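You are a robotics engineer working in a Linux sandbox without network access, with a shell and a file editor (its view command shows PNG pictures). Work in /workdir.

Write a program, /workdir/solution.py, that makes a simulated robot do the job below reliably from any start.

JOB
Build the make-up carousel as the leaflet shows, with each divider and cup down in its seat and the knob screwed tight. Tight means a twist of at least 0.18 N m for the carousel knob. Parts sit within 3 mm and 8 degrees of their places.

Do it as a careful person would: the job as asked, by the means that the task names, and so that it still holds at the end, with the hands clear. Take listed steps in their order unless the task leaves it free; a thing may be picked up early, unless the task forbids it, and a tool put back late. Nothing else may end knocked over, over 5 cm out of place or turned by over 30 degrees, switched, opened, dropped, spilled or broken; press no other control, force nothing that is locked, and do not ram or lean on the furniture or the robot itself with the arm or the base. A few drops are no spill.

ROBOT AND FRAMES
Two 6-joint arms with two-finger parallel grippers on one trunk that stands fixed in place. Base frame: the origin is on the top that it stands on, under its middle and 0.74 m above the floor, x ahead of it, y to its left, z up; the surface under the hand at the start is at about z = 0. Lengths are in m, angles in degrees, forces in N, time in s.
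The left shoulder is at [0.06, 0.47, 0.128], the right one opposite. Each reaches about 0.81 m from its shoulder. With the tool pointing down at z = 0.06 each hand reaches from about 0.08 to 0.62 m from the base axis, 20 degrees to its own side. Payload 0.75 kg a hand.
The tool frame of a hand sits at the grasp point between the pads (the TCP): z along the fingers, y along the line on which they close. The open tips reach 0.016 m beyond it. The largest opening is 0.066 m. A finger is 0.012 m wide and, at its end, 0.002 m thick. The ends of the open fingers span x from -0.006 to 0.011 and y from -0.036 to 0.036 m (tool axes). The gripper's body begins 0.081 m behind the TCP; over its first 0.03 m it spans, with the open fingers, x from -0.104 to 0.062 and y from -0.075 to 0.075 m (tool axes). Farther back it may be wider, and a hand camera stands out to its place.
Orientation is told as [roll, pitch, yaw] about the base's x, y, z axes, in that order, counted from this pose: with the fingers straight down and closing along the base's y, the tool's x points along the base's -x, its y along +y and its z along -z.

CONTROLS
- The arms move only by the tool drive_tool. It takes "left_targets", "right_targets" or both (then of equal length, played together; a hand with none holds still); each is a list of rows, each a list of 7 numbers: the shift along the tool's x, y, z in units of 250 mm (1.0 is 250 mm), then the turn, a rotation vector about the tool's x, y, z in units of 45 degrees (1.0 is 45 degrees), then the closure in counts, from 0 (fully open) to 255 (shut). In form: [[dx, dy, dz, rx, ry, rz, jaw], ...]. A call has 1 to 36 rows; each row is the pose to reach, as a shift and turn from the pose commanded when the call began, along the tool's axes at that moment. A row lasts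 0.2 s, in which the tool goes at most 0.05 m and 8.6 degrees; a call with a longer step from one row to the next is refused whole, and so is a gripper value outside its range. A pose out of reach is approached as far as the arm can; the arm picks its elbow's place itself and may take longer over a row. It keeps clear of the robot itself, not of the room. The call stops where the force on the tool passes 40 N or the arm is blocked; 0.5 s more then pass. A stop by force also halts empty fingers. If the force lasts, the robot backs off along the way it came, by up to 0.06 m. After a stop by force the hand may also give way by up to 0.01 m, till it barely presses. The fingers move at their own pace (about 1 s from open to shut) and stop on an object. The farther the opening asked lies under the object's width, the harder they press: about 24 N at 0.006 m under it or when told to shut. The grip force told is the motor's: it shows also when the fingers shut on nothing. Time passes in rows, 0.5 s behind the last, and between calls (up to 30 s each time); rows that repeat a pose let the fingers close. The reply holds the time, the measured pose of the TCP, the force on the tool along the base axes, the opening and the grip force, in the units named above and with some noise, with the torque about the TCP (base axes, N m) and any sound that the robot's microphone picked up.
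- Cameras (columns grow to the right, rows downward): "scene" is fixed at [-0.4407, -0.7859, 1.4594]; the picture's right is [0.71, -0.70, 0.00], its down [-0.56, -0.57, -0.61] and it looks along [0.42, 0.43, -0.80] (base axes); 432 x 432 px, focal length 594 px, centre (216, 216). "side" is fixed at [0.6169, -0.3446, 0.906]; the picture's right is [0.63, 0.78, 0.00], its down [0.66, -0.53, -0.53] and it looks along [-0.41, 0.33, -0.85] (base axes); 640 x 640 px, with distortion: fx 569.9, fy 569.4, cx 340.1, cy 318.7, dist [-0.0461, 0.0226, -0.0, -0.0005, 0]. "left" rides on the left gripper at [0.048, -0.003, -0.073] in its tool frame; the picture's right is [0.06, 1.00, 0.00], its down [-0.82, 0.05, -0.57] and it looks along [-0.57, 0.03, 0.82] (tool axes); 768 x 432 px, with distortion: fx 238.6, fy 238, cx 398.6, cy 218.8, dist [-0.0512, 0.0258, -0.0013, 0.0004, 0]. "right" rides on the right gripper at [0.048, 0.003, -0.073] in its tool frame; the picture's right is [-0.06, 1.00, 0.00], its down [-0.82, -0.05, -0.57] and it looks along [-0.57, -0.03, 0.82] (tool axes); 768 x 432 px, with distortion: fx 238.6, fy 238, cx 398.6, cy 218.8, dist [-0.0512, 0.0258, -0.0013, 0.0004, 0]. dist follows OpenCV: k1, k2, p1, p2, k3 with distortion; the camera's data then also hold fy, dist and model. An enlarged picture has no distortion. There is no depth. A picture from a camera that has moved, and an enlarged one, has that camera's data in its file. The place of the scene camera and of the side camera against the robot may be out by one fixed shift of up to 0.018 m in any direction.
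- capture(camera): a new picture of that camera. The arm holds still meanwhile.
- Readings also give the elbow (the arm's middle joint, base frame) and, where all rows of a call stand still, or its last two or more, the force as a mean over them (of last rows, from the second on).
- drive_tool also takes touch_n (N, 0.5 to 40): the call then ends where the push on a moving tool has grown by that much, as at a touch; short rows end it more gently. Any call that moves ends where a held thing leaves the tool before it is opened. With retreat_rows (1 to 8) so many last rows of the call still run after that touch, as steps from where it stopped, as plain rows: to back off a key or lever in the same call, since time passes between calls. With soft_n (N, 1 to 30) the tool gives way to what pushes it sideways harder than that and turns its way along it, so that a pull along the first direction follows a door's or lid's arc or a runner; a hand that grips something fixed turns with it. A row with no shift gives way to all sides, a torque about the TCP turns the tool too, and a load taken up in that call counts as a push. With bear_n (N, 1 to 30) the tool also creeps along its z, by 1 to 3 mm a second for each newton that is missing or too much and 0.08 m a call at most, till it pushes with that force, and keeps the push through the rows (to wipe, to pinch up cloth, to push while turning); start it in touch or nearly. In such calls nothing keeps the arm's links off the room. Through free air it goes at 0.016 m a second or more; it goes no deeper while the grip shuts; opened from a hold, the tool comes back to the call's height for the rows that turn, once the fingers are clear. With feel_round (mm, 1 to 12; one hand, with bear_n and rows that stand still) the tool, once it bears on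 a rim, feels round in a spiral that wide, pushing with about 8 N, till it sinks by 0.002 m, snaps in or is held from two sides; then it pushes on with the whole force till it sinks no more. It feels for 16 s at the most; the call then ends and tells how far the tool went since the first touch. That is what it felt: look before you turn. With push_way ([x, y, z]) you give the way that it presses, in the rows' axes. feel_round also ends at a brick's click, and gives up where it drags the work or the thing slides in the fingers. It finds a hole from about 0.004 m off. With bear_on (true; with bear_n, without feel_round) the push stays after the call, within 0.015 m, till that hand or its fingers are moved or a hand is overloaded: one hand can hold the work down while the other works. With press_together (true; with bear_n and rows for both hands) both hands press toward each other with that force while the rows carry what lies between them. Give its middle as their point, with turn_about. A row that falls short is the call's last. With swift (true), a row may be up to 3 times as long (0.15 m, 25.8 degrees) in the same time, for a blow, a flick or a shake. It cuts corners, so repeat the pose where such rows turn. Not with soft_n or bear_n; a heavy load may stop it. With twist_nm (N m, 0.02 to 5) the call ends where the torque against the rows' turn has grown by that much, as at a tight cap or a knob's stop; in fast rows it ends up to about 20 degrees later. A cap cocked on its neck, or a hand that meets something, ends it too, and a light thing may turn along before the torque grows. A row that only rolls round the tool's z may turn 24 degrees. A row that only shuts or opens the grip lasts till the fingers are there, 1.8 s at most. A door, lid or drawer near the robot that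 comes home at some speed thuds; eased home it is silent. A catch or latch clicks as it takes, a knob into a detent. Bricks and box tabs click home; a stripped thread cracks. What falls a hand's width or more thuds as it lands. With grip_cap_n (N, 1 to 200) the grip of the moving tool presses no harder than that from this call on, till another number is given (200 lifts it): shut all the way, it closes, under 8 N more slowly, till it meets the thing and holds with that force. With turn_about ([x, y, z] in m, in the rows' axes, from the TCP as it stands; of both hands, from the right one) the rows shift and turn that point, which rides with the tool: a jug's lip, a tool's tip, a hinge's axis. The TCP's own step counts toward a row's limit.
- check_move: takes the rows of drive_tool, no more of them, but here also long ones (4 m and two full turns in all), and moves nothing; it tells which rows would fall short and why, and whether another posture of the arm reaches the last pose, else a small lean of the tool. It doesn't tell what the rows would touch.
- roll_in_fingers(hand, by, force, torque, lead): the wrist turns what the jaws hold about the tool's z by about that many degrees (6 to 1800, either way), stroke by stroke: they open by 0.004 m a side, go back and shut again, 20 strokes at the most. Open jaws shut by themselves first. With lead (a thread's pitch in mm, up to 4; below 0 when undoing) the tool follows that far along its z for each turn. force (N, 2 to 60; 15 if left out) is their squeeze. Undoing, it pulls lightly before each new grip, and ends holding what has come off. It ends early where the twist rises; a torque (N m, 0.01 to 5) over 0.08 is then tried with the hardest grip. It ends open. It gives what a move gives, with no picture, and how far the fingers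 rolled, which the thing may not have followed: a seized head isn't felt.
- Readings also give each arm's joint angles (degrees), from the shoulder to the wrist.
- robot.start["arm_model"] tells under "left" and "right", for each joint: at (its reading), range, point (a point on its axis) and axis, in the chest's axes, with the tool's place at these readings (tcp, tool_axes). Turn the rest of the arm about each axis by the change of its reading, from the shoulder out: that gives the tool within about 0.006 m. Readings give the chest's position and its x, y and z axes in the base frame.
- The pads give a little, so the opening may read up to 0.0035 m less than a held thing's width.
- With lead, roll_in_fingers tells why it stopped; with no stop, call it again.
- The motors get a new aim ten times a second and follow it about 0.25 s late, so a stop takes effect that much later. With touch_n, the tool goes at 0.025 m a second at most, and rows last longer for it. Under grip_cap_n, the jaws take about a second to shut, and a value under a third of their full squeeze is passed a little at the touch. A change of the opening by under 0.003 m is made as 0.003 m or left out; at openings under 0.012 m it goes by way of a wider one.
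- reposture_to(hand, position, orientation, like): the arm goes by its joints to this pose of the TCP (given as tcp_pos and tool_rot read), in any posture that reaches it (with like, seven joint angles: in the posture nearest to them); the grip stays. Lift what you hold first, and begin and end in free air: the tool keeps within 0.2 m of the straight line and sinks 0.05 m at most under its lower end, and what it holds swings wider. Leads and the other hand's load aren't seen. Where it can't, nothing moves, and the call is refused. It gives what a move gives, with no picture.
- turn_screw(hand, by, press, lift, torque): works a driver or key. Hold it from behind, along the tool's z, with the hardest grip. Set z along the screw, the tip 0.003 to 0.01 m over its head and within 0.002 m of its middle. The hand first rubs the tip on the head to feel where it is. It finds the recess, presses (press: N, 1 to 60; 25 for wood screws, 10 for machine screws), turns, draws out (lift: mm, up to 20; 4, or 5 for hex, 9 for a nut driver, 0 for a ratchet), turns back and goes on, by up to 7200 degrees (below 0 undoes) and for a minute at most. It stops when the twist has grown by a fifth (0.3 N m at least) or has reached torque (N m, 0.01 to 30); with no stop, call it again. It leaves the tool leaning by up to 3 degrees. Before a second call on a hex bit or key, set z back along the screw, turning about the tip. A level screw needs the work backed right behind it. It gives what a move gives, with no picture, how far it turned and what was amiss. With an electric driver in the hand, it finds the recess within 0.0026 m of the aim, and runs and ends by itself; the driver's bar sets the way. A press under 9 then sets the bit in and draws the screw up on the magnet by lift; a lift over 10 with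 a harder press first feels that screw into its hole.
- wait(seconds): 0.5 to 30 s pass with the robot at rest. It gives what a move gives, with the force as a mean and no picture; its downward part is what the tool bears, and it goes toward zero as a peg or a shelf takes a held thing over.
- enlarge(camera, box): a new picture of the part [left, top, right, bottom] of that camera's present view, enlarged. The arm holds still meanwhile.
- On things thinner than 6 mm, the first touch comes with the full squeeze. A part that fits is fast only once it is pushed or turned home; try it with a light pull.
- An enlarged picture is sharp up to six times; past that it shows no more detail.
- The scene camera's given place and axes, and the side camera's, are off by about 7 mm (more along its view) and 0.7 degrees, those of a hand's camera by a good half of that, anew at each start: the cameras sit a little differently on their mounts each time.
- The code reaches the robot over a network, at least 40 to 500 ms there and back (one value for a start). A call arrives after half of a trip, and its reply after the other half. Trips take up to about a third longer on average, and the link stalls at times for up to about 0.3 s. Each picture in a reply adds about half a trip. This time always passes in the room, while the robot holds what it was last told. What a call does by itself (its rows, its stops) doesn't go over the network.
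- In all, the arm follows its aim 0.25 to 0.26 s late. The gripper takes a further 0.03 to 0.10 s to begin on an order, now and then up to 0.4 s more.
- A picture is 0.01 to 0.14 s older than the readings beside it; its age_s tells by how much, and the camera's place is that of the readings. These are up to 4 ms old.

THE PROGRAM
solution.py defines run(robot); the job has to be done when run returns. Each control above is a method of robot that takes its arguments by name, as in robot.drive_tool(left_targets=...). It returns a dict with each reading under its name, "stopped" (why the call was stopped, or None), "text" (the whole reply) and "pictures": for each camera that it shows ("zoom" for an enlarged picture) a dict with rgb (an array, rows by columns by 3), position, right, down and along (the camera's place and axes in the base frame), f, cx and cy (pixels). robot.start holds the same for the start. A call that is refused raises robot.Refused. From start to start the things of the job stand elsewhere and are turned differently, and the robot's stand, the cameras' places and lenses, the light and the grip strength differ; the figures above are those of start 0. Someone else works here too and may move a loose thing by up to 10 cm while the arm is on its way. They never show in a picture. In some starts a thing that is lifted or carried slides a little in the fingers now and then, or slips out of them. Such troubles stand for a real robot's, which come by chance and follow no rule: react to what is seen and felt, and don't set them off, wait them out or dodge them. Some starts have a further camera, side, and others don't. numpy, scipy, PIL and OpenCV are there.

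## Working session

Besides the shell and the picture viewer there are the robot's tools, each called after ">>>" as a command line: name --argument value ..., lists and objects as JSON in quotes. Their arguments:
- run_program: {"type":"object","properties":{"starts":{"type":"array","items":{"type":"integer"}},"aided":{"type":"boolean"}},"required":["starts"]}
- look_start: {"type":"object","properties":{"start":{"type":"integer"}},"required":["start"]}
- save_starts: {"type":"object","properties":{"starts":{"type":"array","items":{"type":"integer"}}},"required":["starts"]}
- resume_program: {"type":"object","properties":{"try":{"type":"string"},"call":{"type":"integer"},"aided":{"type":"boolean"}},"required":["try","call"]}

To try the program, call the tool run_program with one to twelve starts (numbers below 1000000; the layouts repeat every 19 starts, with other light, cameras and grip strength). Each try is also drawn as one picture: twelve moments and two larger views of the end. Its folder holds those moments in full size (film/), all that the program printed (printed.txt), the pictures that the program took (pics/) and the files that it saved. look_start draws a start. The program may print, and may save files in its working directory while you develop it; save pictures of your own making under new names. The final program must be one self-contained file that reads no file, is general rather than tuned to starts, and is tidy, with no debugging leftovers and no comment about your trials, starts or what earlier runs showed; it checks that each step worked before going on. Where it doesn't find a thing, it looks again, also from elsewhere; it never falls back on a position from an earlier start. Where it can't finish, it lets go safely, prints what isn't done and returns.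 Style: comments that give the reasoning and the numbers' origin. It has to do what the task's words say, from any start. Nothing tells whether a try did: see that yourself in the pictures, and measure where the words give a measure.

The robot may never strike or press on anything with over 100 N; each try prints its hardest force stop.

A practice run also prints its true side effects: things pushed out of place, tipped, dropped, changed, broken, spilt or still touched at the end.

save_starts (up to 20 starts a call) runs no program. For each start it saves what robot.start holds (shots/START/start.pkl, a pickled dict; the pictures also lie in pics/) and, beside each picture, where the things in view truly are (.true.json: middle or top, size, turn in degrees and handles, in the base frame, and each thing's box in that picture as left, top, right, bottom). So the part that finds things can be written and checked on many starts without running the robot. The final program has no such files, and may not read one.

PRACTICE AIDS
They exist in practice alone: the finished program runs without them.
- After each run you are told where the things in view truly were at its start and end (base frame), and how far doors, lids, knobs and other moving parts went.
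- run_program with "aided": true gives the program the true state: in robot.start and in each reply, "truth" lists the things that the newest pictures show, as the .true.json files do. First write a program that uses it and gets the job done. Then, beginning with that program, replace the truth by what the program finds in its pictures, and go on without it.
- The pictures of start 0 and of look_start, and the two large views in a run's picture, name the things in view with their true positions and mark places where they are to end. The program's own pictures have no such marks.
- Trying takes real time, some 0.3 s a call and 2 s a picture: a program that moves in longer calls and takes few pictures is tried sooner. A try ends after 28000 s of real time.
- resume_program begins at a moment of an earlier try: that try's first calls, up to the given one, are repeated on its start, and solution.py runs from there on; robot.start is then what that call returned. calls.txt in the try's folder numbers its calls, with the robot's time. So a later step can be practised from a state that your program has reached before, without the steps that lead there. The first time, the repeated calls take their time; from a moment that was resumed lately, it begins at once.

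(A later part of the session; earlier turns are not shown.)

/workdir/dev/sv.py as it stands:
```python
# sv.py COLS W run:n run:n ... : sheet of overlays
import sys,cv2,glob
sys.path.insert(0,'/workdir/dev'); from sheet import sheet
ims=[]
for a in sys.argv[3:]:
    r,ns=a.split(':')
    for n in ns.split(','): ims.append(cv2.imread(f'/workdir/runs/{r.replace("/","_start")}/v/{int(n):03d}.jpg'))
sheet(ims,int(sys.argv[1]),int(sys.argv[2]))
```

>>> resume_program --try "020_start21" --call 1019

```text
start 21: the program ran to its end; ended at 1787 s after 62 calls; force stops 0; side effects: mc dish is still touched; mc knob is still touched; picture: runs/022_start21/film.png
truly, at the start (base frame, m): carousel foot middle [0.252, 0.037, 0.026], turned -83.0 degrees; glide ring middle [0.192, 0.165, 0.011], turned -90.0 degrees; turntable tray middle [0.347, 0.265, 0.079], turned -90.0 degrees; carousel divider middle [0.192, 0.375, 0.035], turned 0.0 degrees; carousel divider middle [0.192, 0.325, 0.035], turned 0.0 degrees; carousel divider middle [0.192, 0.275, 0.035], turned 0.0 degrees; carousel divider middle [0.192, 0.225, 0.035], turned 0.0 degrees; carousel sleeve middle [0.194, -0.071, 0.023], turned 76.0 degrees; cup tray middle [0.358, -0.257, 0.016], turned -90.0 degrees; brush cup middle [0.206, -0.117, 0.029], turned -172.0 degrees; brush cup middle [0.218, -0.177, 0.029], turned 13.0 degrees; brush cup middle [0.18, -0.239, 0.029], turned -90.0 degrees; brush cup middle [0.085, -0.304, 0.023], turned -105.0 degrees; carousel sleeve middle [0.236, -0.264, 0.023], turned -77.0 degrees; ring dish middle [0.408, -0.023, 0.008], turned -5.0 degrees; carousel knob middle [0.406, -0.148, 0.022], turned -32.0 degrees
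truly, at the end (base frame, m): carousel foot middle [0.252, 0.036, 0.026], turned -83.0 degrees; turntable tray middle [0.253, 0.036, 0.098], turned -104.0 degrees; carousel divider middle [0.262, 0.083, 0.057], turned -104.0 degrees; carousel divider middle [0.208, 0.05, 0.057], turned -14.0 degrees; carousel divider middle [0.244, -0.011, 0.057], turned 76.0 degrees; cup tray middle [0.253, 0.036, 0.099], turned -14.0 degrees; brush cup middle [0.279, -0.007, 0.115], turned -155.0 degrees; brush cup middle [0.211, 0.011, 0.115], turned 0.0 degrees; brush cup middle [0.296, 0.062, 0.115], turned -104.0 degrees; brush cup middle [0.228, 0.079, 0.115], turned 1.0 degrees; carousel sleeve middle [0.254, 0.036, 0.126], turned -14.0 degrees; ring dish middle [0.254, 0.035, 0.151], turned -17.0 degrees; carousel knob middle [0.254, 0.036, 0.18], turned 166.0 degrees; turntable board middle [0.292, 0.265, 0.009], turned -90.0 degrees; cup board middle [0.292, -0.205, 0.009], turned -90.0 degrees; carousel leaflet middle [0.563, 0.095, 0.133], turned -90.0 degrees
 -1.0, -0.3]
left_moment: [0.02, 0.02, -0.04]
left_finger_gap: 0.0161
left_gripper_force: 0.1
left_joint angles: [62.7, -30.5, 0.0, 117.1, 7.2, 56.2, -9.5]
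left_elbow: [0.014, 0.5601, 0.417]
right_tcp_pos: [0.2526, 0.0356, 0.184]
right_tool_rot: [-3.1, 0.6, -106.4]
right_force: [0.0, 2.8, 1.2]
right_moment: [-0.18, -0.06, 0.0]
right_finger_gap: 0.026
right_gripper_force: 14.1
right_joint angles: [68.0, 43.8, 0.0, 30.6, 3.2, 105.1, 175.2]
right_elbow: [0.154, -0.238, 0.303]
chest position: [0.0001, 0.0002, 0.1281]
chest axes: [[1.0, 0.0, 0.0], [0.0, 1.0, 0.0], [0.0, 0.0, 1.0]]
fingers rolled: 3.0
strokes: 3
stopped: the arm has no room for the strokes
(array([ 0.54, -0.64, -8.22]), np.float64(0.05561446755847808)) 93.0306511345038
time: 1754.9
left_tcp_pos: [0.1879, 0.177, 0.2772]
left_tool_rot: [-1.8, -37.9, -69.5]
left_force: [0.2, -0.2, 0.0]
left_moment: [0.01, -0.01, 0.04]
left_finger_gap: 0.0161
left_gripper_force: 0.1
left_joint angles: [62.7, -30.6, 0.0, 117.1, 7.2, 56.2, -9.5]
left_elbow: [0.0131, 0.5601, 0.4171]
right_tcp_pos: [0.2533, 0.0334, 0.192]
right_tool_rot: [-3.1, 0.8, -93.5]
right_force: [-1.3, -3.1, -1.9]
right_moment: [0.05, -0.13, -0.01]
right_finger_gap: 0.0658
right_gripper_force: 0.0
right_joint angles: [67.8, 45.4, 0.0, 26.2, 3.4, 108.6, 162.3]
right_elbow: [0.156, -0.2341, 0.2959]
chest position: [0.0001, 0.0002, 0.1281]
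chest axes: [[1.0, 0.0, 0.0], [0.0, 1.0, 0.0], [0.0, 0.0, 1.0]]
stopped: the force on the tool changed by as much as was asked; the commanded pose is now the measured one
fingers rolled: 94.0
strokes: 4
(array([0.37, 0.23, 5.92]), np.float64(0.009167463517263595)) 77.36930705322112
time: 1785.9
left_tcp_pos: [0.1879, 0.177, 0.2772]
left_tool_rot: [-1.8, -37.9, -69.5]
left_force: [0.1, 0.3, 0.5]
left_moment: [0.03, 0.0, 0.0]
left_finger_gap: 0.0161
left_gripper_force: 0.1
left_joint angles: [62.7, -30.6, 0.0, 117.1, 7.2, 56.2, -9.5]
left_elbow: [0.0131, 0.5601, 0.4171]
right_tcp_pos: [0.2525, 0.0347, 0.1639]
right_tool_rot: [-3.5, -0.2, -106.6]
right_force: [5.0, 15.1, 7.8]
right_moment: [-0.25, -0.05, 0.0]
right_finger_gap: 0.0215
right_gripper_force: 13.0
right_joint angles: [67.9, 42.5, 0.0, 37.1, 3.5, 100.8, 175.1]
right_elbow: [0.153, -0.242, 0.3091]
chest position: [0.0001, 0.0002, 0.1281]
chest axes: [[1.0, 0.0, 0.0], [0.0, 1.0, 0.0], [0.0, 0.0, 1.0]]
fingers rolled: 3.0
strokes: 3
stopped: the arm has no room for the strokes
(array([ 0.09, -0.09,  5.83]), np.float64(0.006890825437881884)) 76.07853681389322
```

```bash
cd /workdir; grep -E "move|jaw|CHECK|match knob|ease" runs/022_start21/dev.log | sed 's/right n=1 //; s/gap.*miss/miss/; s/ sd .*//' | cut -c1-150 | awk '/jaw 10[34]/{p=1} p' | head -60
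```

```text
   jaw 1039 right 0.0 -> 28.1 grip 21.0
   match knob 0.82 n=86 d [ 0.44 -0.62  0.07 -0.03  0.15  0.  ]
   jaw 1041 right 0.0 -> 28.1 grip 21.2
   move 1042 at [ 409.  -150.9   36.1] err [ 0.11  0.05 -1.65] F [1.4, 0.9, -2.6] gap 28.1 
   match knob 0.85 n=86 d [ 0.05 -0.    0.06  0.   -0.05  0.  ]
   move 1044 right n=2 at [ 407.6 -152.6   51.1] err [-1.26 -1.68 -7.65] F [1.0, 0.3, -5.3] gap 28.1 
   match knob 0.83 n=86 d [0.02 0.04 0.05 0.1  0.01 0.  ]
   move 1046 right n=3 at [ 407.9 -152.4   95.7] err [-0.94 -1.46 -2.05] F [0.7, 0.4, -4.9] gap 28.1 
   match knob 0.83 n=86 d [ 0.01 -0.    0.01  0.   -0.01  0.  ]
   move 1049 right n=60 at [252.2  26.4 215.9] err [ 0.67  0.06 -1.4 ] F [1.0, 1.0, -0.5] miss [-6.14  1.76 27.   -0.64  0.37  0.13]
   move 1050 left n=20 at [198.3 171.  269.4] err [-0.21  1.51  1.07] F [3.5, -3.4, 2.9] gap 16.1 
   match knob 0.67 n=83 d [ 0.2   2.07 -2.58 -0.1   0.71 -0.01]
   match knob 0.75 n=82 d [ 0.17 -0.37 -1.62  0.18 -0.58 -0.  ]
   CHECK [[True, True], [True, True]] miss [-5.54  3.46 24.86 -0.59  0.67  0.04]
   move 1053 at [251.4  27.4 214.5] err [-1.08 -0.64  0.73] F [-2.3, 0.0, 0.6] miss [-4.85  3.45 24.1  -0.22  0.44  0.17]
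   move 1054 at [253.1  28.7 212.3] err [-0.32 -1.12  1.91] F [0.2, -0.1, 0.8] miss [-3.54  1.58 21.93 -0.3   0.23 -0.05]
   move 1055 at [253.5  29.7 210. ] err [-0.85 -1.93  2.95] F [-0.3, -3.2, 6.2] miss [-2.52  1.15 19.6  -0.19  0.09  0.05]
   match knob 0.40 n=94 d [-1.62  0.89  2.93 -0.12 -1.03  0.  ]
   match knob 0.73 n=91 d [ 0.3   2.18 -5.84 -0.09  1.17  0.  ]
   match knob 0.57 n=74 d [-2.24 -2.4  -0.26  0.58 -1.59  0.  ]
   CHECK [[True, True], [None, True]] miss [-4.41  3.07  6.98  0.75  0.91 -0.02]
   move 1058 at [253.1  28.7 204.5] err [-0.09 -1.72 -6.7 ] F [0.5, -0.1, -0.7] miss [-6.23  2.44  7.11  0.7   1.2   0.01]
   move 1059 at [253.2  28.7 204.5] err [-0.   -1.72 -6.7 ] F [0.2, 0.7, -0.1] miss [-6.24  2.35  7.11  0.7   1.19  0.01]
   move 1060 at [253.1  28.6 204.6] err [-0.08 -1.8  -6.6 ] F [0.6, 1.3, -0.4] miss [-6.37  2.42  7.22  0.69  1.28 -0.04]
   move 1061 at [253.   28.4 204.6] err [-0.2  -2.02 -6.59] F [0.4, -0.2, -1.1] miss [-6.59  2.54  7.23  0.67  1.29  0.01]
   move 1062 at [253.   28.3 204.7] err [-0.17 -2.13 -6.59] F [-0.5, 0.5, -0.7] miss [-6.7   2.52  7.23  0.66  1.29  0.02]
   move 1063 at [252.6  28.5 204.7] err [-0.59 -1.92 -6.49] F [0.0, -1.7, -0.9] miss [-6.46  2.93  7.33  0.67  1.29  0.01]
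   move 1064 at [251.8  29.9 203.5] err [-1.59 -0.87 -6.25] F [1.6, 0.6, -1.1] miss [-4.97  3.72  6.13  0.71  1.26 -0.1 ]
   move 1065 at [252.3  31.4 204.4] err [-1.18  0.26 -3.97] F [0.5, 0.4, 1.5] miss [-3.2   2.88  6.97  0.43  0.75 -0.38]
   move 1066 at [254.2  33.9 206.9] err [ 0.57  2.46 -0.07] F [0.9, 2.4, -1.3] miss [-0.08  0.37  9.42 -0.23 -0.35 -0.39]
   move 1067 at [254.3  34.6 204.1] err [ 0.55  2.75 -1.43] F [4.0, 9.9, 1.4] miss [ 0.61  0.17  6.63 -0.27 -0.41 -0.34]
   move 1068 at [254.2  34.3 203.8] err [ 0.32  2.18 -0.28] F [4.5, 12.2, 3.5] miss [ 0.46  0.23  6.34 -0.35 -0.51  0.03]
   move 1069 at [253.6  33.5 203.7] err [-0.45  0.99  1.06] F [5.8, 13.8, 4.3] miss [-0.2   0.87  6.24 -0.43 -0.71  0.23]
   move 1070 at [253.1  31.8 212.3] err [-1.08 -1.02 11.08] F [-3.5, -8.6, -3.3] miss [-1.63  1.44 14.81 -0.49 -1.06  0.31]
   match knob 0.43 n=86 d [-0.64 -0.72  3.52 -0.24 -1.34  0.03]
   match knob 0.76 n=87 d [ 2.43 -0.24  6.83 -0.88  1.02  0.1 ]
   match knob 0.76 n=82 d [ 0.11  0.03 -0.86  0.25 -1.56  0.01]
   CHECK [[True, True], [None, True]] miss [ 2.29  1.5  21.83 -1.11 -1.29  0.25]
   match knob 0.50 n=71 d [ 0.38 -0.59  0.52  0.74 -1.97 -0.  ]
   match knob 0.49 n=72 d [ 0.33 -0.68  0.3   1.61 -2.   -0.09]
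   match knob 0.63 n=61 d [-2.28  0.39 -0.01  0.9  -3.02  0.02]
   CHECK [[True, False], [None, True]] miss [  1.34  -0.98  -8.2   -0.3   -3.22 -35.54]
   match knob 0.40 n=89 d [-0.46  0.24 -0.84  0.15 -1.    0.01]
   match knob 0.82 n=112 d [-0.82  0.07 13.8  -0.45  2.56 -0.04]
   match knob 0.86 n=104 d [ 0.41  1.45  0.46 -0.08  0.34 -0.  ]
   CHECK [[True, True], [None, True]] miss [  0.51   0.24   5.92   0.23  -0.48 -35.54]
   match knob 0.74 n=64 d [ 0.26  0.22  0.48  0.19  0.5  -0.  ]
   match knob 0.76 n=88 d [ 0.21 -0.8  -0.65 -0.07 -0.15  0.  ]
   CHECK [[True, True], [None, True]] miss [  0.18  -0.03   5.83   0.32  -0.24 -35.54]
```

```bash
cd /workdir; grep -E "^-- view" runs/022_start21/dev.log | tr '\n' ' ' | sed 's/-- view//g; s/cpu [0-9]*//g'; grep -h "jaw.*0.0 ->" runs/020_start2[12]/dev.log | awk '{print $3,$6,$8}' | tr '\n' ';'; rm -f pics/o.png; python3 dev/sv.py 2 640 022/21:7,8,9,10,11,15
```

```text
 1 right f=1138 call 1023   2 right f=989 call 1028   3 right f=857 call 1037   4 right f=817 call 1040   5 right f=859 call 1043   6 right f=866 call 1045   7 right f=870 call 1047   8 left f=443 call 1051   9 right f=393 call 1052   10 left f=456 call 1056   11 right f=398 call 1057   12 left f=467 call 1071   13 right f=382 call 1072   14 left f=504 call 1074   15 right f=377 call 1075   16 left f=504 call 1077   17 right f=364 call 1078   18 left f=480 call 1080   19 right f=295 call 1081  left 41.0 20.9;left 11.5 20.4;left 21.0 20.5;left 3.0 21.2;left 11.5 20.9;left 3.1 20.8;left 11.5 21.7;left 3.0 20.8;left 11.5 20.2;left 3.0 21.2;right 21.4 21.0;right 21.0 21.2;right 31.0 21.1;right 30.2 21.0;right 30.7 20.9;right 30.2 20.8;right 21.0 21.2;left 39.8 22.1;left 11.5 22.0;left 21.0 22.0;left 3.0 22.3;left 11.5 22.0;left 3.0 21.3;left 11.5 22.0;left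 3.0 22.1;left 11.5 22.1;left 3.0 21.4;right 21.3 22.4;right 21.0 21.9;right 30.6 21.1;right 30.2 22.1;right 30.4 22.0;right 31.0 21.1;
```

View /workdir/pics/o.png

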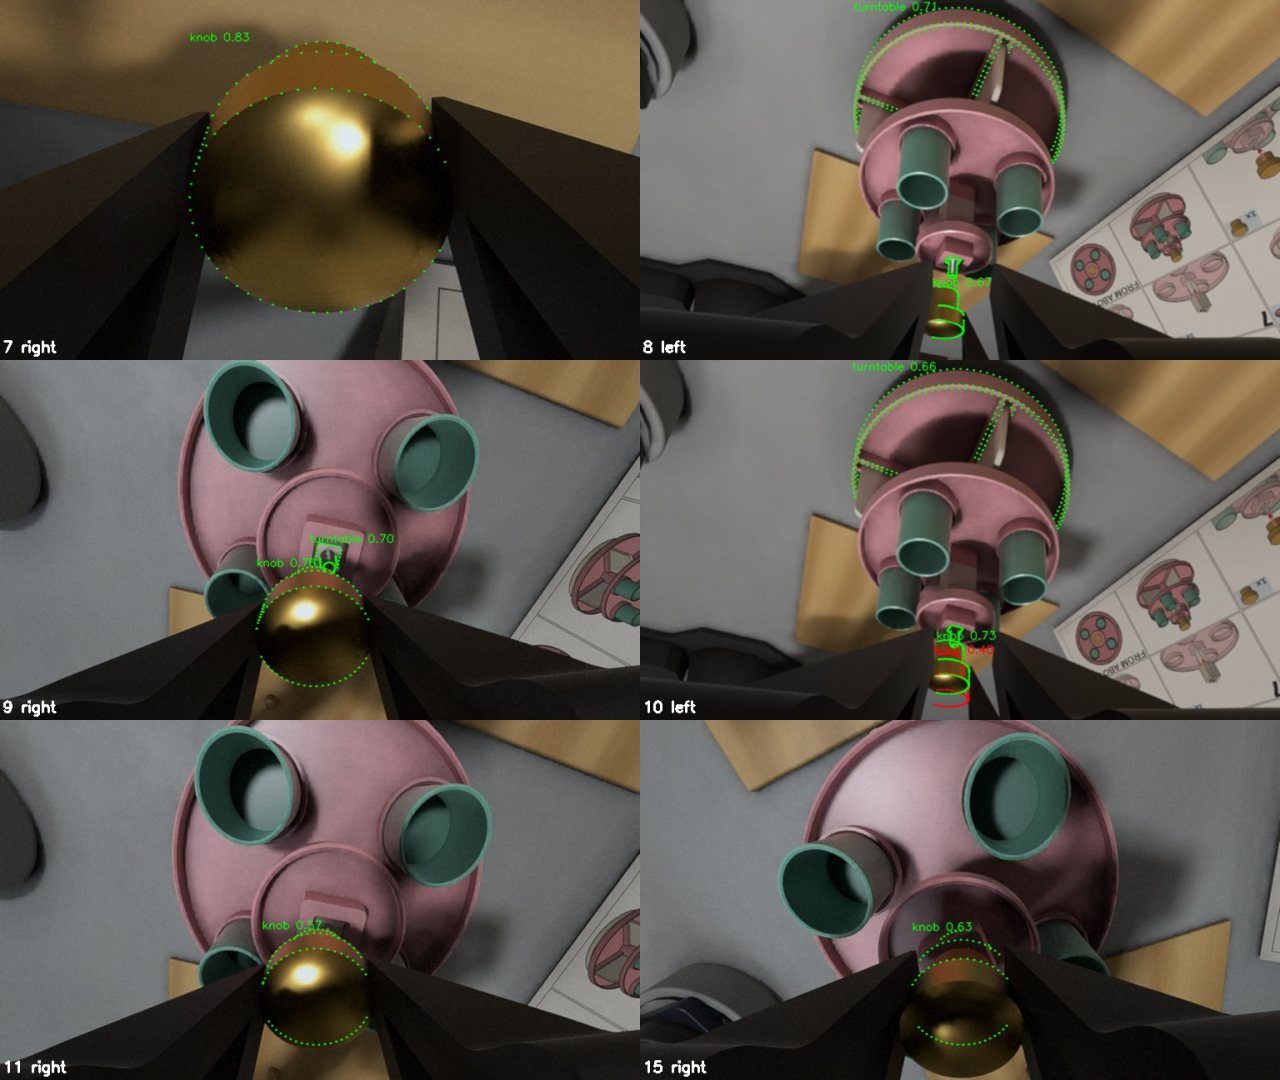

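```bash
cd /workdir; wc -l src/*.py; cat src/1_geom.py src/2_shapes.py
```

```text
  106 src/1_geom.py
  280 src/2_shapes.py
  128 src/3_filter.py
  123 src/4_vision.py
  237 src/5_view.py
  265 src/6_arm.py
  143 src/7_job.py
  204 src/8_build.py
   66 src/9_run.py
 1552 total
import functools
import itertools

import cv2
import numpy as np
from numpy.linalg import inv, norm
from scipy.spatial import ConvexHull
from scipy.spatial.transform import Rotation

# ---------------------------------------------------------------------------
# Poses (4 x 4 matrices, lengths in mm) and the arm's kinematics
# ---------------------------------------------------------------------------

DEG = np.pi / 180
IDENTITY = np.eye(4)


def pose(position=(0, 0, 0), rotation=np.eye(3)):
    T = IDENTITY.copy()
    T[:3, :3], T[:3, 3] = rotation, position
    return T


def shift(x=0.0, y=0.0, z=0.0):
    return pose((x, y, z))


def turn(axis, angle):
    """A turn by `angle` radians about the axis 'x', 'y' or 'z'."""
    i, j = {'x': (1, 2), 'y': (2, 0), 'z': (0, 1)}[axis]
    T = IDENTITY.copy()
    T[i, i] = T[j, j] = np.cos(angle)
    T[j, i], T[i, j] = np.sin(angle), -np.sin(angle)
    return T


def from_vector(v):
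    """The pose for a shift v[:3] and a rotation vector v[3:]."""
    return pose(v[:3], cv2.Rodrigues(np.array(v[3:], float))[0])


def to_vector(T):
    return np.r_[T[:3, 3], Rotation.from_matrix(T[:3, :3]).as_rotvec()]


def apply(T, points):
    return np.asarray(points) @ T[:3, :3].T + T[:3, 3]


def adjoint(T):
    """Carries a small motion (shift, turn) from T's own axes to the outer frame."""
    x, y, z = T[:3, 3]
    A = np.zeros((6, 6))
    A[:3, :3] = A[3:, 3:] = T[:3, :3]
    A[:3, 3:] = np.array([[0, -z, y], [z, 0, -x], [-y, x, 0]]) @ T[:3, :3]
    return A


def lean(T):
    """The angle between T's z axis and the z axis of the outer frame."""
    return np.arccos(np.clip(T[2, 2], -1, 1))


def bearing(vector):
    return np.arctan2(vector[1], vector[0])


def spread(xy, z, tilt, yaw):
    """Standard deviations of a pose in its own axes, from mm and degrees."""
    return np.array([xy, xy, z, tilt * DEG, tilt * DEG, yaw * DEG])


FINGERS_DOWN = np.diag([-1.0, 1, -1, 1])
# From arm_model: the shoulders, and the lengths of upper arm, forearm and wrist to TCP.
SHOULDER = {'left': np.array([60.0, 470, 128]), 'right': np.array([60.0, -470, 128])}
UPPER_ARM, FOREARM, HAND_LENGTH = 305.94, 300.0, 199.7
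JOINT_AXES = 'zyyzyz'


def joint_frames(q):
    """The frame of each joint, from the shoulder, for the joint angles q."""
    T, frames = IDENTITY, []
    for axis, angle, length in zip(JOINT_AXES, q, (0, 0, UPPER_ARM, FOREARM, 0, 0)):
        link = turn(axis, angle)
        link[2, 3] = length
        T = T @ link
        frames.append(T)
    return frames


def forward(q):
    """The tool's pose, from the shoulder."""
    return joint_frames(q)[-1] @ shift(z=HAND_LENGTH)


def inverse(T):
    """Joint angles, elbow up, for the tool pose T. Out of reach, the elbow is straight."""
    wrist = T[:3, 3] - T[:3, 2] * HAND_LENGTH
    cosine = (wrist @ wrist - UPPER_ARM**2 - FOREARM**2) / (2 * UPPER_ARM * FOREARM)
    waist, elbow = bearing(wrist), np.arccos(np.clip(cosine, -1, 1))
    shoulder = (np.arctan2(norm(wrist[:2]), wrist[2])
                - np.arctan2(FOREARM * np.sin(elbow), UPPER_ARM + FOREARM * np.cos(elbow)))
    M = (turn('z', waist) @ turn('y', shoulder + elbow)).T[:3, :3] @ T[:3, :3]
    return np.array([waist, shoulder, elbow, np.arctan2(M[1, 2], M[0, 2]),
                     np.arccos(np.clip(M[2, 2], -1, 1)), np.arctan2(M[2, 1], -M[2, 0])])


# ---------------------------------------------------------------------------
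# Shapes of the parts and of the hand
# ---------------------------------------------------------------------------

class Shape:
    """A part as sampled edges, to match with pictures, and solids, which hide what is behind.

    Its origin is the middle of its underside and z is its axis. Where an edge borders a narrow
    top face, `dark` points to the darker side: that tells apart two edges 2 mm from each other.
    """

    def __init__(self, colour, radius, height, symmetry):
        self.colour, self.radius, self.height = colour, radius, height
        self.symmetry = symmetry  # equal positions in one turn about z; 0 for a round part
        self.middle = np.array([0, 0, height / 2])
        self.reach = np.hypot(radius, height / 2)
        self.edges = np.zeros((0, 3, 3))  # per sample: point, tangent, dark
        self.barrels, self.solids = [], []

    def add(self, points, tangents, dark):
        samples = np.stack(np.broadcast_arrays(points, tangents, dark), 1)
        self.edges = np.concatenate([self.edges, samples])

    def circle(self, radius, z, dark=0, at=(0, 0)):
        count = int(14 * np.sqrt(radius))
        angle = np.linspace(0, 2 * np.pi, count, endpoint=False)
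        out = np.c_[np.cos(angle), np.sin(angle), np.zeros(count)]
        self.add(out * radius + [*at, z], np.cross([0, 0, 1], out), out * dark)

    def line(self, a, b, dark=(0, 0, 0), copies=1):
        """A straight edge, with copies evenly spaced round z."""
        a, b = np.array(a, float), np.array(b, float)
        points = np.linspace(a, b, int(2.4 * np.sqrt(norm(b - a))))
        for k in range(copies):
            R = turn('z', 2 * np.pi * k / copies)[:3, :3]
            self.add(points @ R.T, R @ (b - a) / norm(b - a), R @ dark)

    def square(self, half, z, dark=0):
        """The straight stretches of a square with rounded corners."""
        self.line((half, -0.75 * half, z), (half, 0.75 * half, z), (dark, 0, 0), copies=4)

    def tube(self, radius, low, high, bore=0, at=(0, 0), outline=False):
        self.solids.append((through_disc, np.array(at), radius, bore, low, high))
        if outline:
            self.barrels.append((radius, low + 1.5, high - 1.5))

    def block(self, half, low, high, bore=0, at=(0, 0)):
        self.solids.append((through_rectangle, np.array(at), np.array(half), bore, low, high))

    def samples(self, eye):
        """The edge samples that the part itself leaves visible from `eye`."""
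        found = [self.edges]
        for radius, low, high in self.barrels:
            graze = np.arccos(radius / max(radius, norm(eye[:2])))
            for angle in bearing(eye) + np.array([graze, -graze]):
                side = np.zeros((int(2.4 * np.sqrt(high - low)), 3, 3))
                side[:, 0, :2] = radius * np.cos(angle), radius * np.sin(angle)
                side[:, 0, 2], side[:, 1, 2] = np.linspace(low, high, len(side)), 1
                found.append(side)
        found = np.concatenate(found)
        return found[~self.hides(found[:, 0], eye)]

    def cloud(self):
        """Points about 5 mm apart on the edges and walls, to keep the hand away from."""
        points = [self.edges[:, 0]]
        for through, at, outer, _, low, high in self.solids:
            angle = np.linspace(0, 2 * np.pi, 8 + int(np.max(outer)), endpoint=False)
            out = np.c_[np.cos(angle), np.sin(angle)] + 1e-6
            wall = at + out * through(0 * out, out, outer)[1][:, None]
            points += [np.c_[wall, np.full(len(wall), z)] for z in np.arange(high, low, -8)]
        points = np.concatenate(points)
        return points[np.unique(np.round(points / 4), axis=0, return_index=True)[1]]

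    def hull(self):
        """A simple convex body round the part: its outermost points in 50 directions."""
        directions = [(np.cos(a), np.sin(a), z) for a in np.arange(12) * 30 * DEG
                      for z in (-2, -0.5, 0.5, 2)] + [(0, 0, 1), (0, 0, -1)]
        return Convex(self.cloud[np.unique((self.cloud @ np.transpose(directions)).argmax(0))])

    def hides(self, points, eye, grow=-0.25):
        """Which points lie behind a solid. Solids shrink a little so as not to hide their edges."""
        rays = eye - points
        rays[abs(rays) < 1e-6] = 1e-6
        hidden = np.zeros(len(points), bool)
        for through, at, outer, bore, low, high in self.solids:
            flat = points[:, :2] - at, rays[:, :2]
            enter, leave = through(*flat, outer + grow)
            ends = (np.array([[low - grow], [high + grow]]) - points[:, 2]) / rays[:, 2]
            enter = np.maximum(np.maximum(enter, ends.min(0)), 0)
            leave = np.minimum(np.minimum(leave, ends.max(0)), 1)
            hit = enter < leave
            if bore:
                bore_enter, bore_leave = through(*flat, bore - grow)
                hit &= (bore_enter > enter) | (bore_leave < leave)
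            hidden |= hit
        return hidden


def through_disc(start, ray, radius):
    """Where along each ray it enters and leaves a disc round the origin."""
    a, b = (ray * ray).sum(1), (start * ray).sum(1)
    root = np.sqrt(np.maximum(b * b - a * ((start * start).sum(1) - radius**2), 0))
    return (-b - root) / a, (-b + root) / a


def through_rectangle(start, ray, half):
    a, b = (-half - start) / ray, (half - start) / ray
    return np.minimum(a, b).max(1), np.maximum(a, b).min(1)


# The parts' measures are taken from enlarged pictures. Chamfered rims show 0.6 mm under the top.

def foot_shape():
    shape = Shape('white', 68, 51, 0)
    shape.circle(68, 0)
    shape.circle(66.2, 12, dark=1)
    shape.tube(66.2, 0, 12)
    shape.tube(6, 12, 50.5, outline=True)  # the pin
    shape.circle(4, 51)
    return shape


def ring_shape():
    shape = Shape('dark', 21, 9, 0)
    for radius, z in (21, 0), (21, 9), (7.5, 9), (6.5, 8):
        shape.circle(radius, z)
    shape.tube(21, 0, 9, bore=7.5)
    shape.tube(21, 0, 8, bore=6.5)
    return shape


def tray_shape(radius, rim, height):
    """The floor and the rim, 2 mm wide, of the turntable, the cup tray and the dish."""
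    shape = Shape('pink', radius, height, 4)
    shape.circle(radius, rim, dark=1)
    shape.circle(radius - 2.05, rim, dark=-1)
    shape.circle(radius, 0.3)
    shape.circle(radius - 2.05, FLOOR)
    shape.tube(radius, 0, rim, bore=radius - 2.05)
    shape.tube(radius, 0, FLOOR)
    return shape


def turntable_shape():
    shape = tray_shape(85, 15.4, 146)
    shape.circle(15.9, 29.4, dark=1)
    shape.tube(15.9, 13, 29.4, outline=True)
    for side in 1, -1:  # the rails of the four slots
        shape.line((19, side * 2.47, 13.6), (79, side * 2.47, 13.6), (0, -side, 0), copies=4)
        shape.line((19, side * 5.26, 13.6), (79, side * 5.26, 13.6), (0, side, 0), copies=4)
        shape.block((83, 1.4), 0, 13.6, at=(0, side * 3.87))
        shape.block((1.4, 83), 0, 13.6, at=(side * 3.87, 0))
    for low in 33, 81:  # the post
        shape.line((5.8, 5.8, low), (5.8, 5.8, low + 46), copies=4)
    shape.square(4.5, 133, dark=1)
    shape.block((5.8, 5.8), 0, 131.5)
    shape.tube(2.95, 133, 146, outline=True)  # the stud
    shape.circle(2, 146)
    return shape


def with_hub(shape):
    """Adds the square hub of the cup tray and the dish."""
    shape.square(11.05, shape.height, dark=1)
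    shape.square(6.25, shape.height, dark=-1)
    shape.line((10.5, 10.5, 5), (10.5, 10.5, shape.height - 1), copies=4)
    shape.block((10.5, 10.5), 0, shape.height, bore=6.25)
    return shape


def cup_tray_shape():
    shape = with_hub(tray_shape(74, 11.4, 20))
    for seat in itertools.product((SEAT, -SEAT), repeat=2):
        shape.circle(19.05, 12.6, dark=1, at=seat)
        shape.circle(16.6, 12.6, dark=-1, at=seat)
        shape.tube(19.05, 0, 12.6, bore=16.6, at=seat)
    return shape


def sleeve_shape():
    shape = Shape('cream', 15, 34, 4)
    for half, z in (11, 34), (7.3, 34), (6.3, 33), (11, 0), (7.3, 0), (6.3, 1):
        shape.square(half, z)
    shape.line((10.5, 10.5, 2), (10.5, 10.5, 32), copies=4)
    shape.block((10.5, 10.5), 0, 34, bore=7.3)
    shape.block((10.5, 10.5), 1, 33, bore=6.3)
    return shape


def divider_shape():
    shape = Shape('cream', 31.5, 58, 2)
    for side in 1, -1:
        shape.line((side * 31.4, 1.9, 6), (side * 31.4, 1.9, 52), copies=2)
    for z in 0.2, 57.8:
        shape.line((-25, 1.9, z), (25, 1.9, z), copies=2)
    shape.block((31.4, 1.9), 0.2, 57.8)
    return shape


def cup_shape():
    shape = Shape('green', 16, 46, 0)
    shape.circle(16, 46, dark=1)
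    shape.circle(14.4, 46, dark=-1)
    shape.circle(16, 1)
    shape.circle(14.4, FLOOR)
    shape.tube(16, 1, 46, bore=14.4, outline=True)
    shape.tube(15, 1, FLOOR)
    return shape


def knob_shape():
    shape = Shape('gold', 15, 31, 0)
    for radius, z in (10.4, 0), (10.4, 14.5), (15, 17.1), (15, 28.2):
        shape.circle(radius, z)
    shape.tube(10.4, 0, 16, outline=True)
    shape.tube(15, 17.1, 28.2, outline=True)
    shape.tube(10, 28, 30)  # the dome
    return shape


FLOOR = 3.0             # thickness of the trays' floors
SEAT = 50 / np.sqrt(2)  # the cups' seats lie 50 mm out, on the hub's diagonals
SHAPES = {'foot': foot_shape(), 'ring': ring_shape(), 'turntable': turntable_shape(),
          'sleeve': sleeve_shape(), 'divider': divider_shape(), 'cup tray': cup_tray_shape(),
          'cup': cup_shape(), 'dish': with_hub(tray_shape(28, 9.4, 16)), 'knob': knob_shape()}


class Convex:
    """The convex hull of some corners, as the planes of its faces."""

    def __init__(self, corners):
        self.corners = np.array(corners, float)
        self.planes = np.unique(ConvexHull(self.corners).equations.round(4), axis=0)

    def heights(self, points):
        return points @ self.planes[:, :3].T + self.planes[:, 3]

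    def distance(self, points):
        """Never more than the true distance; below zero inside."""
        return self.heights(points).max(1)

    def hides(self, points, eye, grow):
        start, end = self.heights(points) - grow, self.heights(eye) - grow
        with np.errstate(divide='ignore', invalid='ignore'):
            crossing = start / (start - end)
        enter = np.where(start > 0, np.where(end > 0, 2, crossing), 0).max(1)
        return enter < np.where((start <= 0) & (end > 0), crossing, 1).min(1)


def box(x, y, z):
    return Convex(list(itertools.product(x, y, z)))


# The hand in its tool frame, within the envelope of the robot's description, as pictures show it.
TIP = 16.0
OPEN = 66.0
HAND_BODY = [box((-24, 24), (-77, 77), (-120, -79)),     # rail
             box((-44, 27), (-26, 26), (-140, -80)),     # housing
             box((-116, -44), (-25, 25), (-136, -82)),   # box on the far side
             box((-32, 32), (-32, 32), (-230, -140))]    # wrist
HAND_CAMERA = box((20, 63), (-12, 12), (-98, -71))
# A finger is a wedge. Each section is z, the ends in x, and its inner and outer face from the pad.
FINGER_SECTIONS = [(TIP, -6.5, 6.5, 0, 3), (-40, -24, 20, 5, 25), (-54, -28, 28, 6, 26),
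                   (-80, -24, 24, 6, 26)]
FINGERS = {sign: [Convex([(x, sign * y, z) for z, x0, x1, y0, y1 in pair
                          for x in (x0, x1) for y in (y0, y1)])
                  for pair in zip(FINGER_SECTIONS, FINGER_SECTIONS[1:])] for sign in (1, -1)}


def finger_bodies(gap):
    """The convex pieces of both fingers, each with its offset in the tool frame."""
    return [(piece, np.array([0, sign * gap / 2, 0])) for sign in (1, -1) for piece in FINGERS[sign]]


def hand_bodies(gap):
    return finger_bodies(gap) + [(body, np.zeros(3)) for body in HAND_BODY + [HAND_CAMERA]]
```

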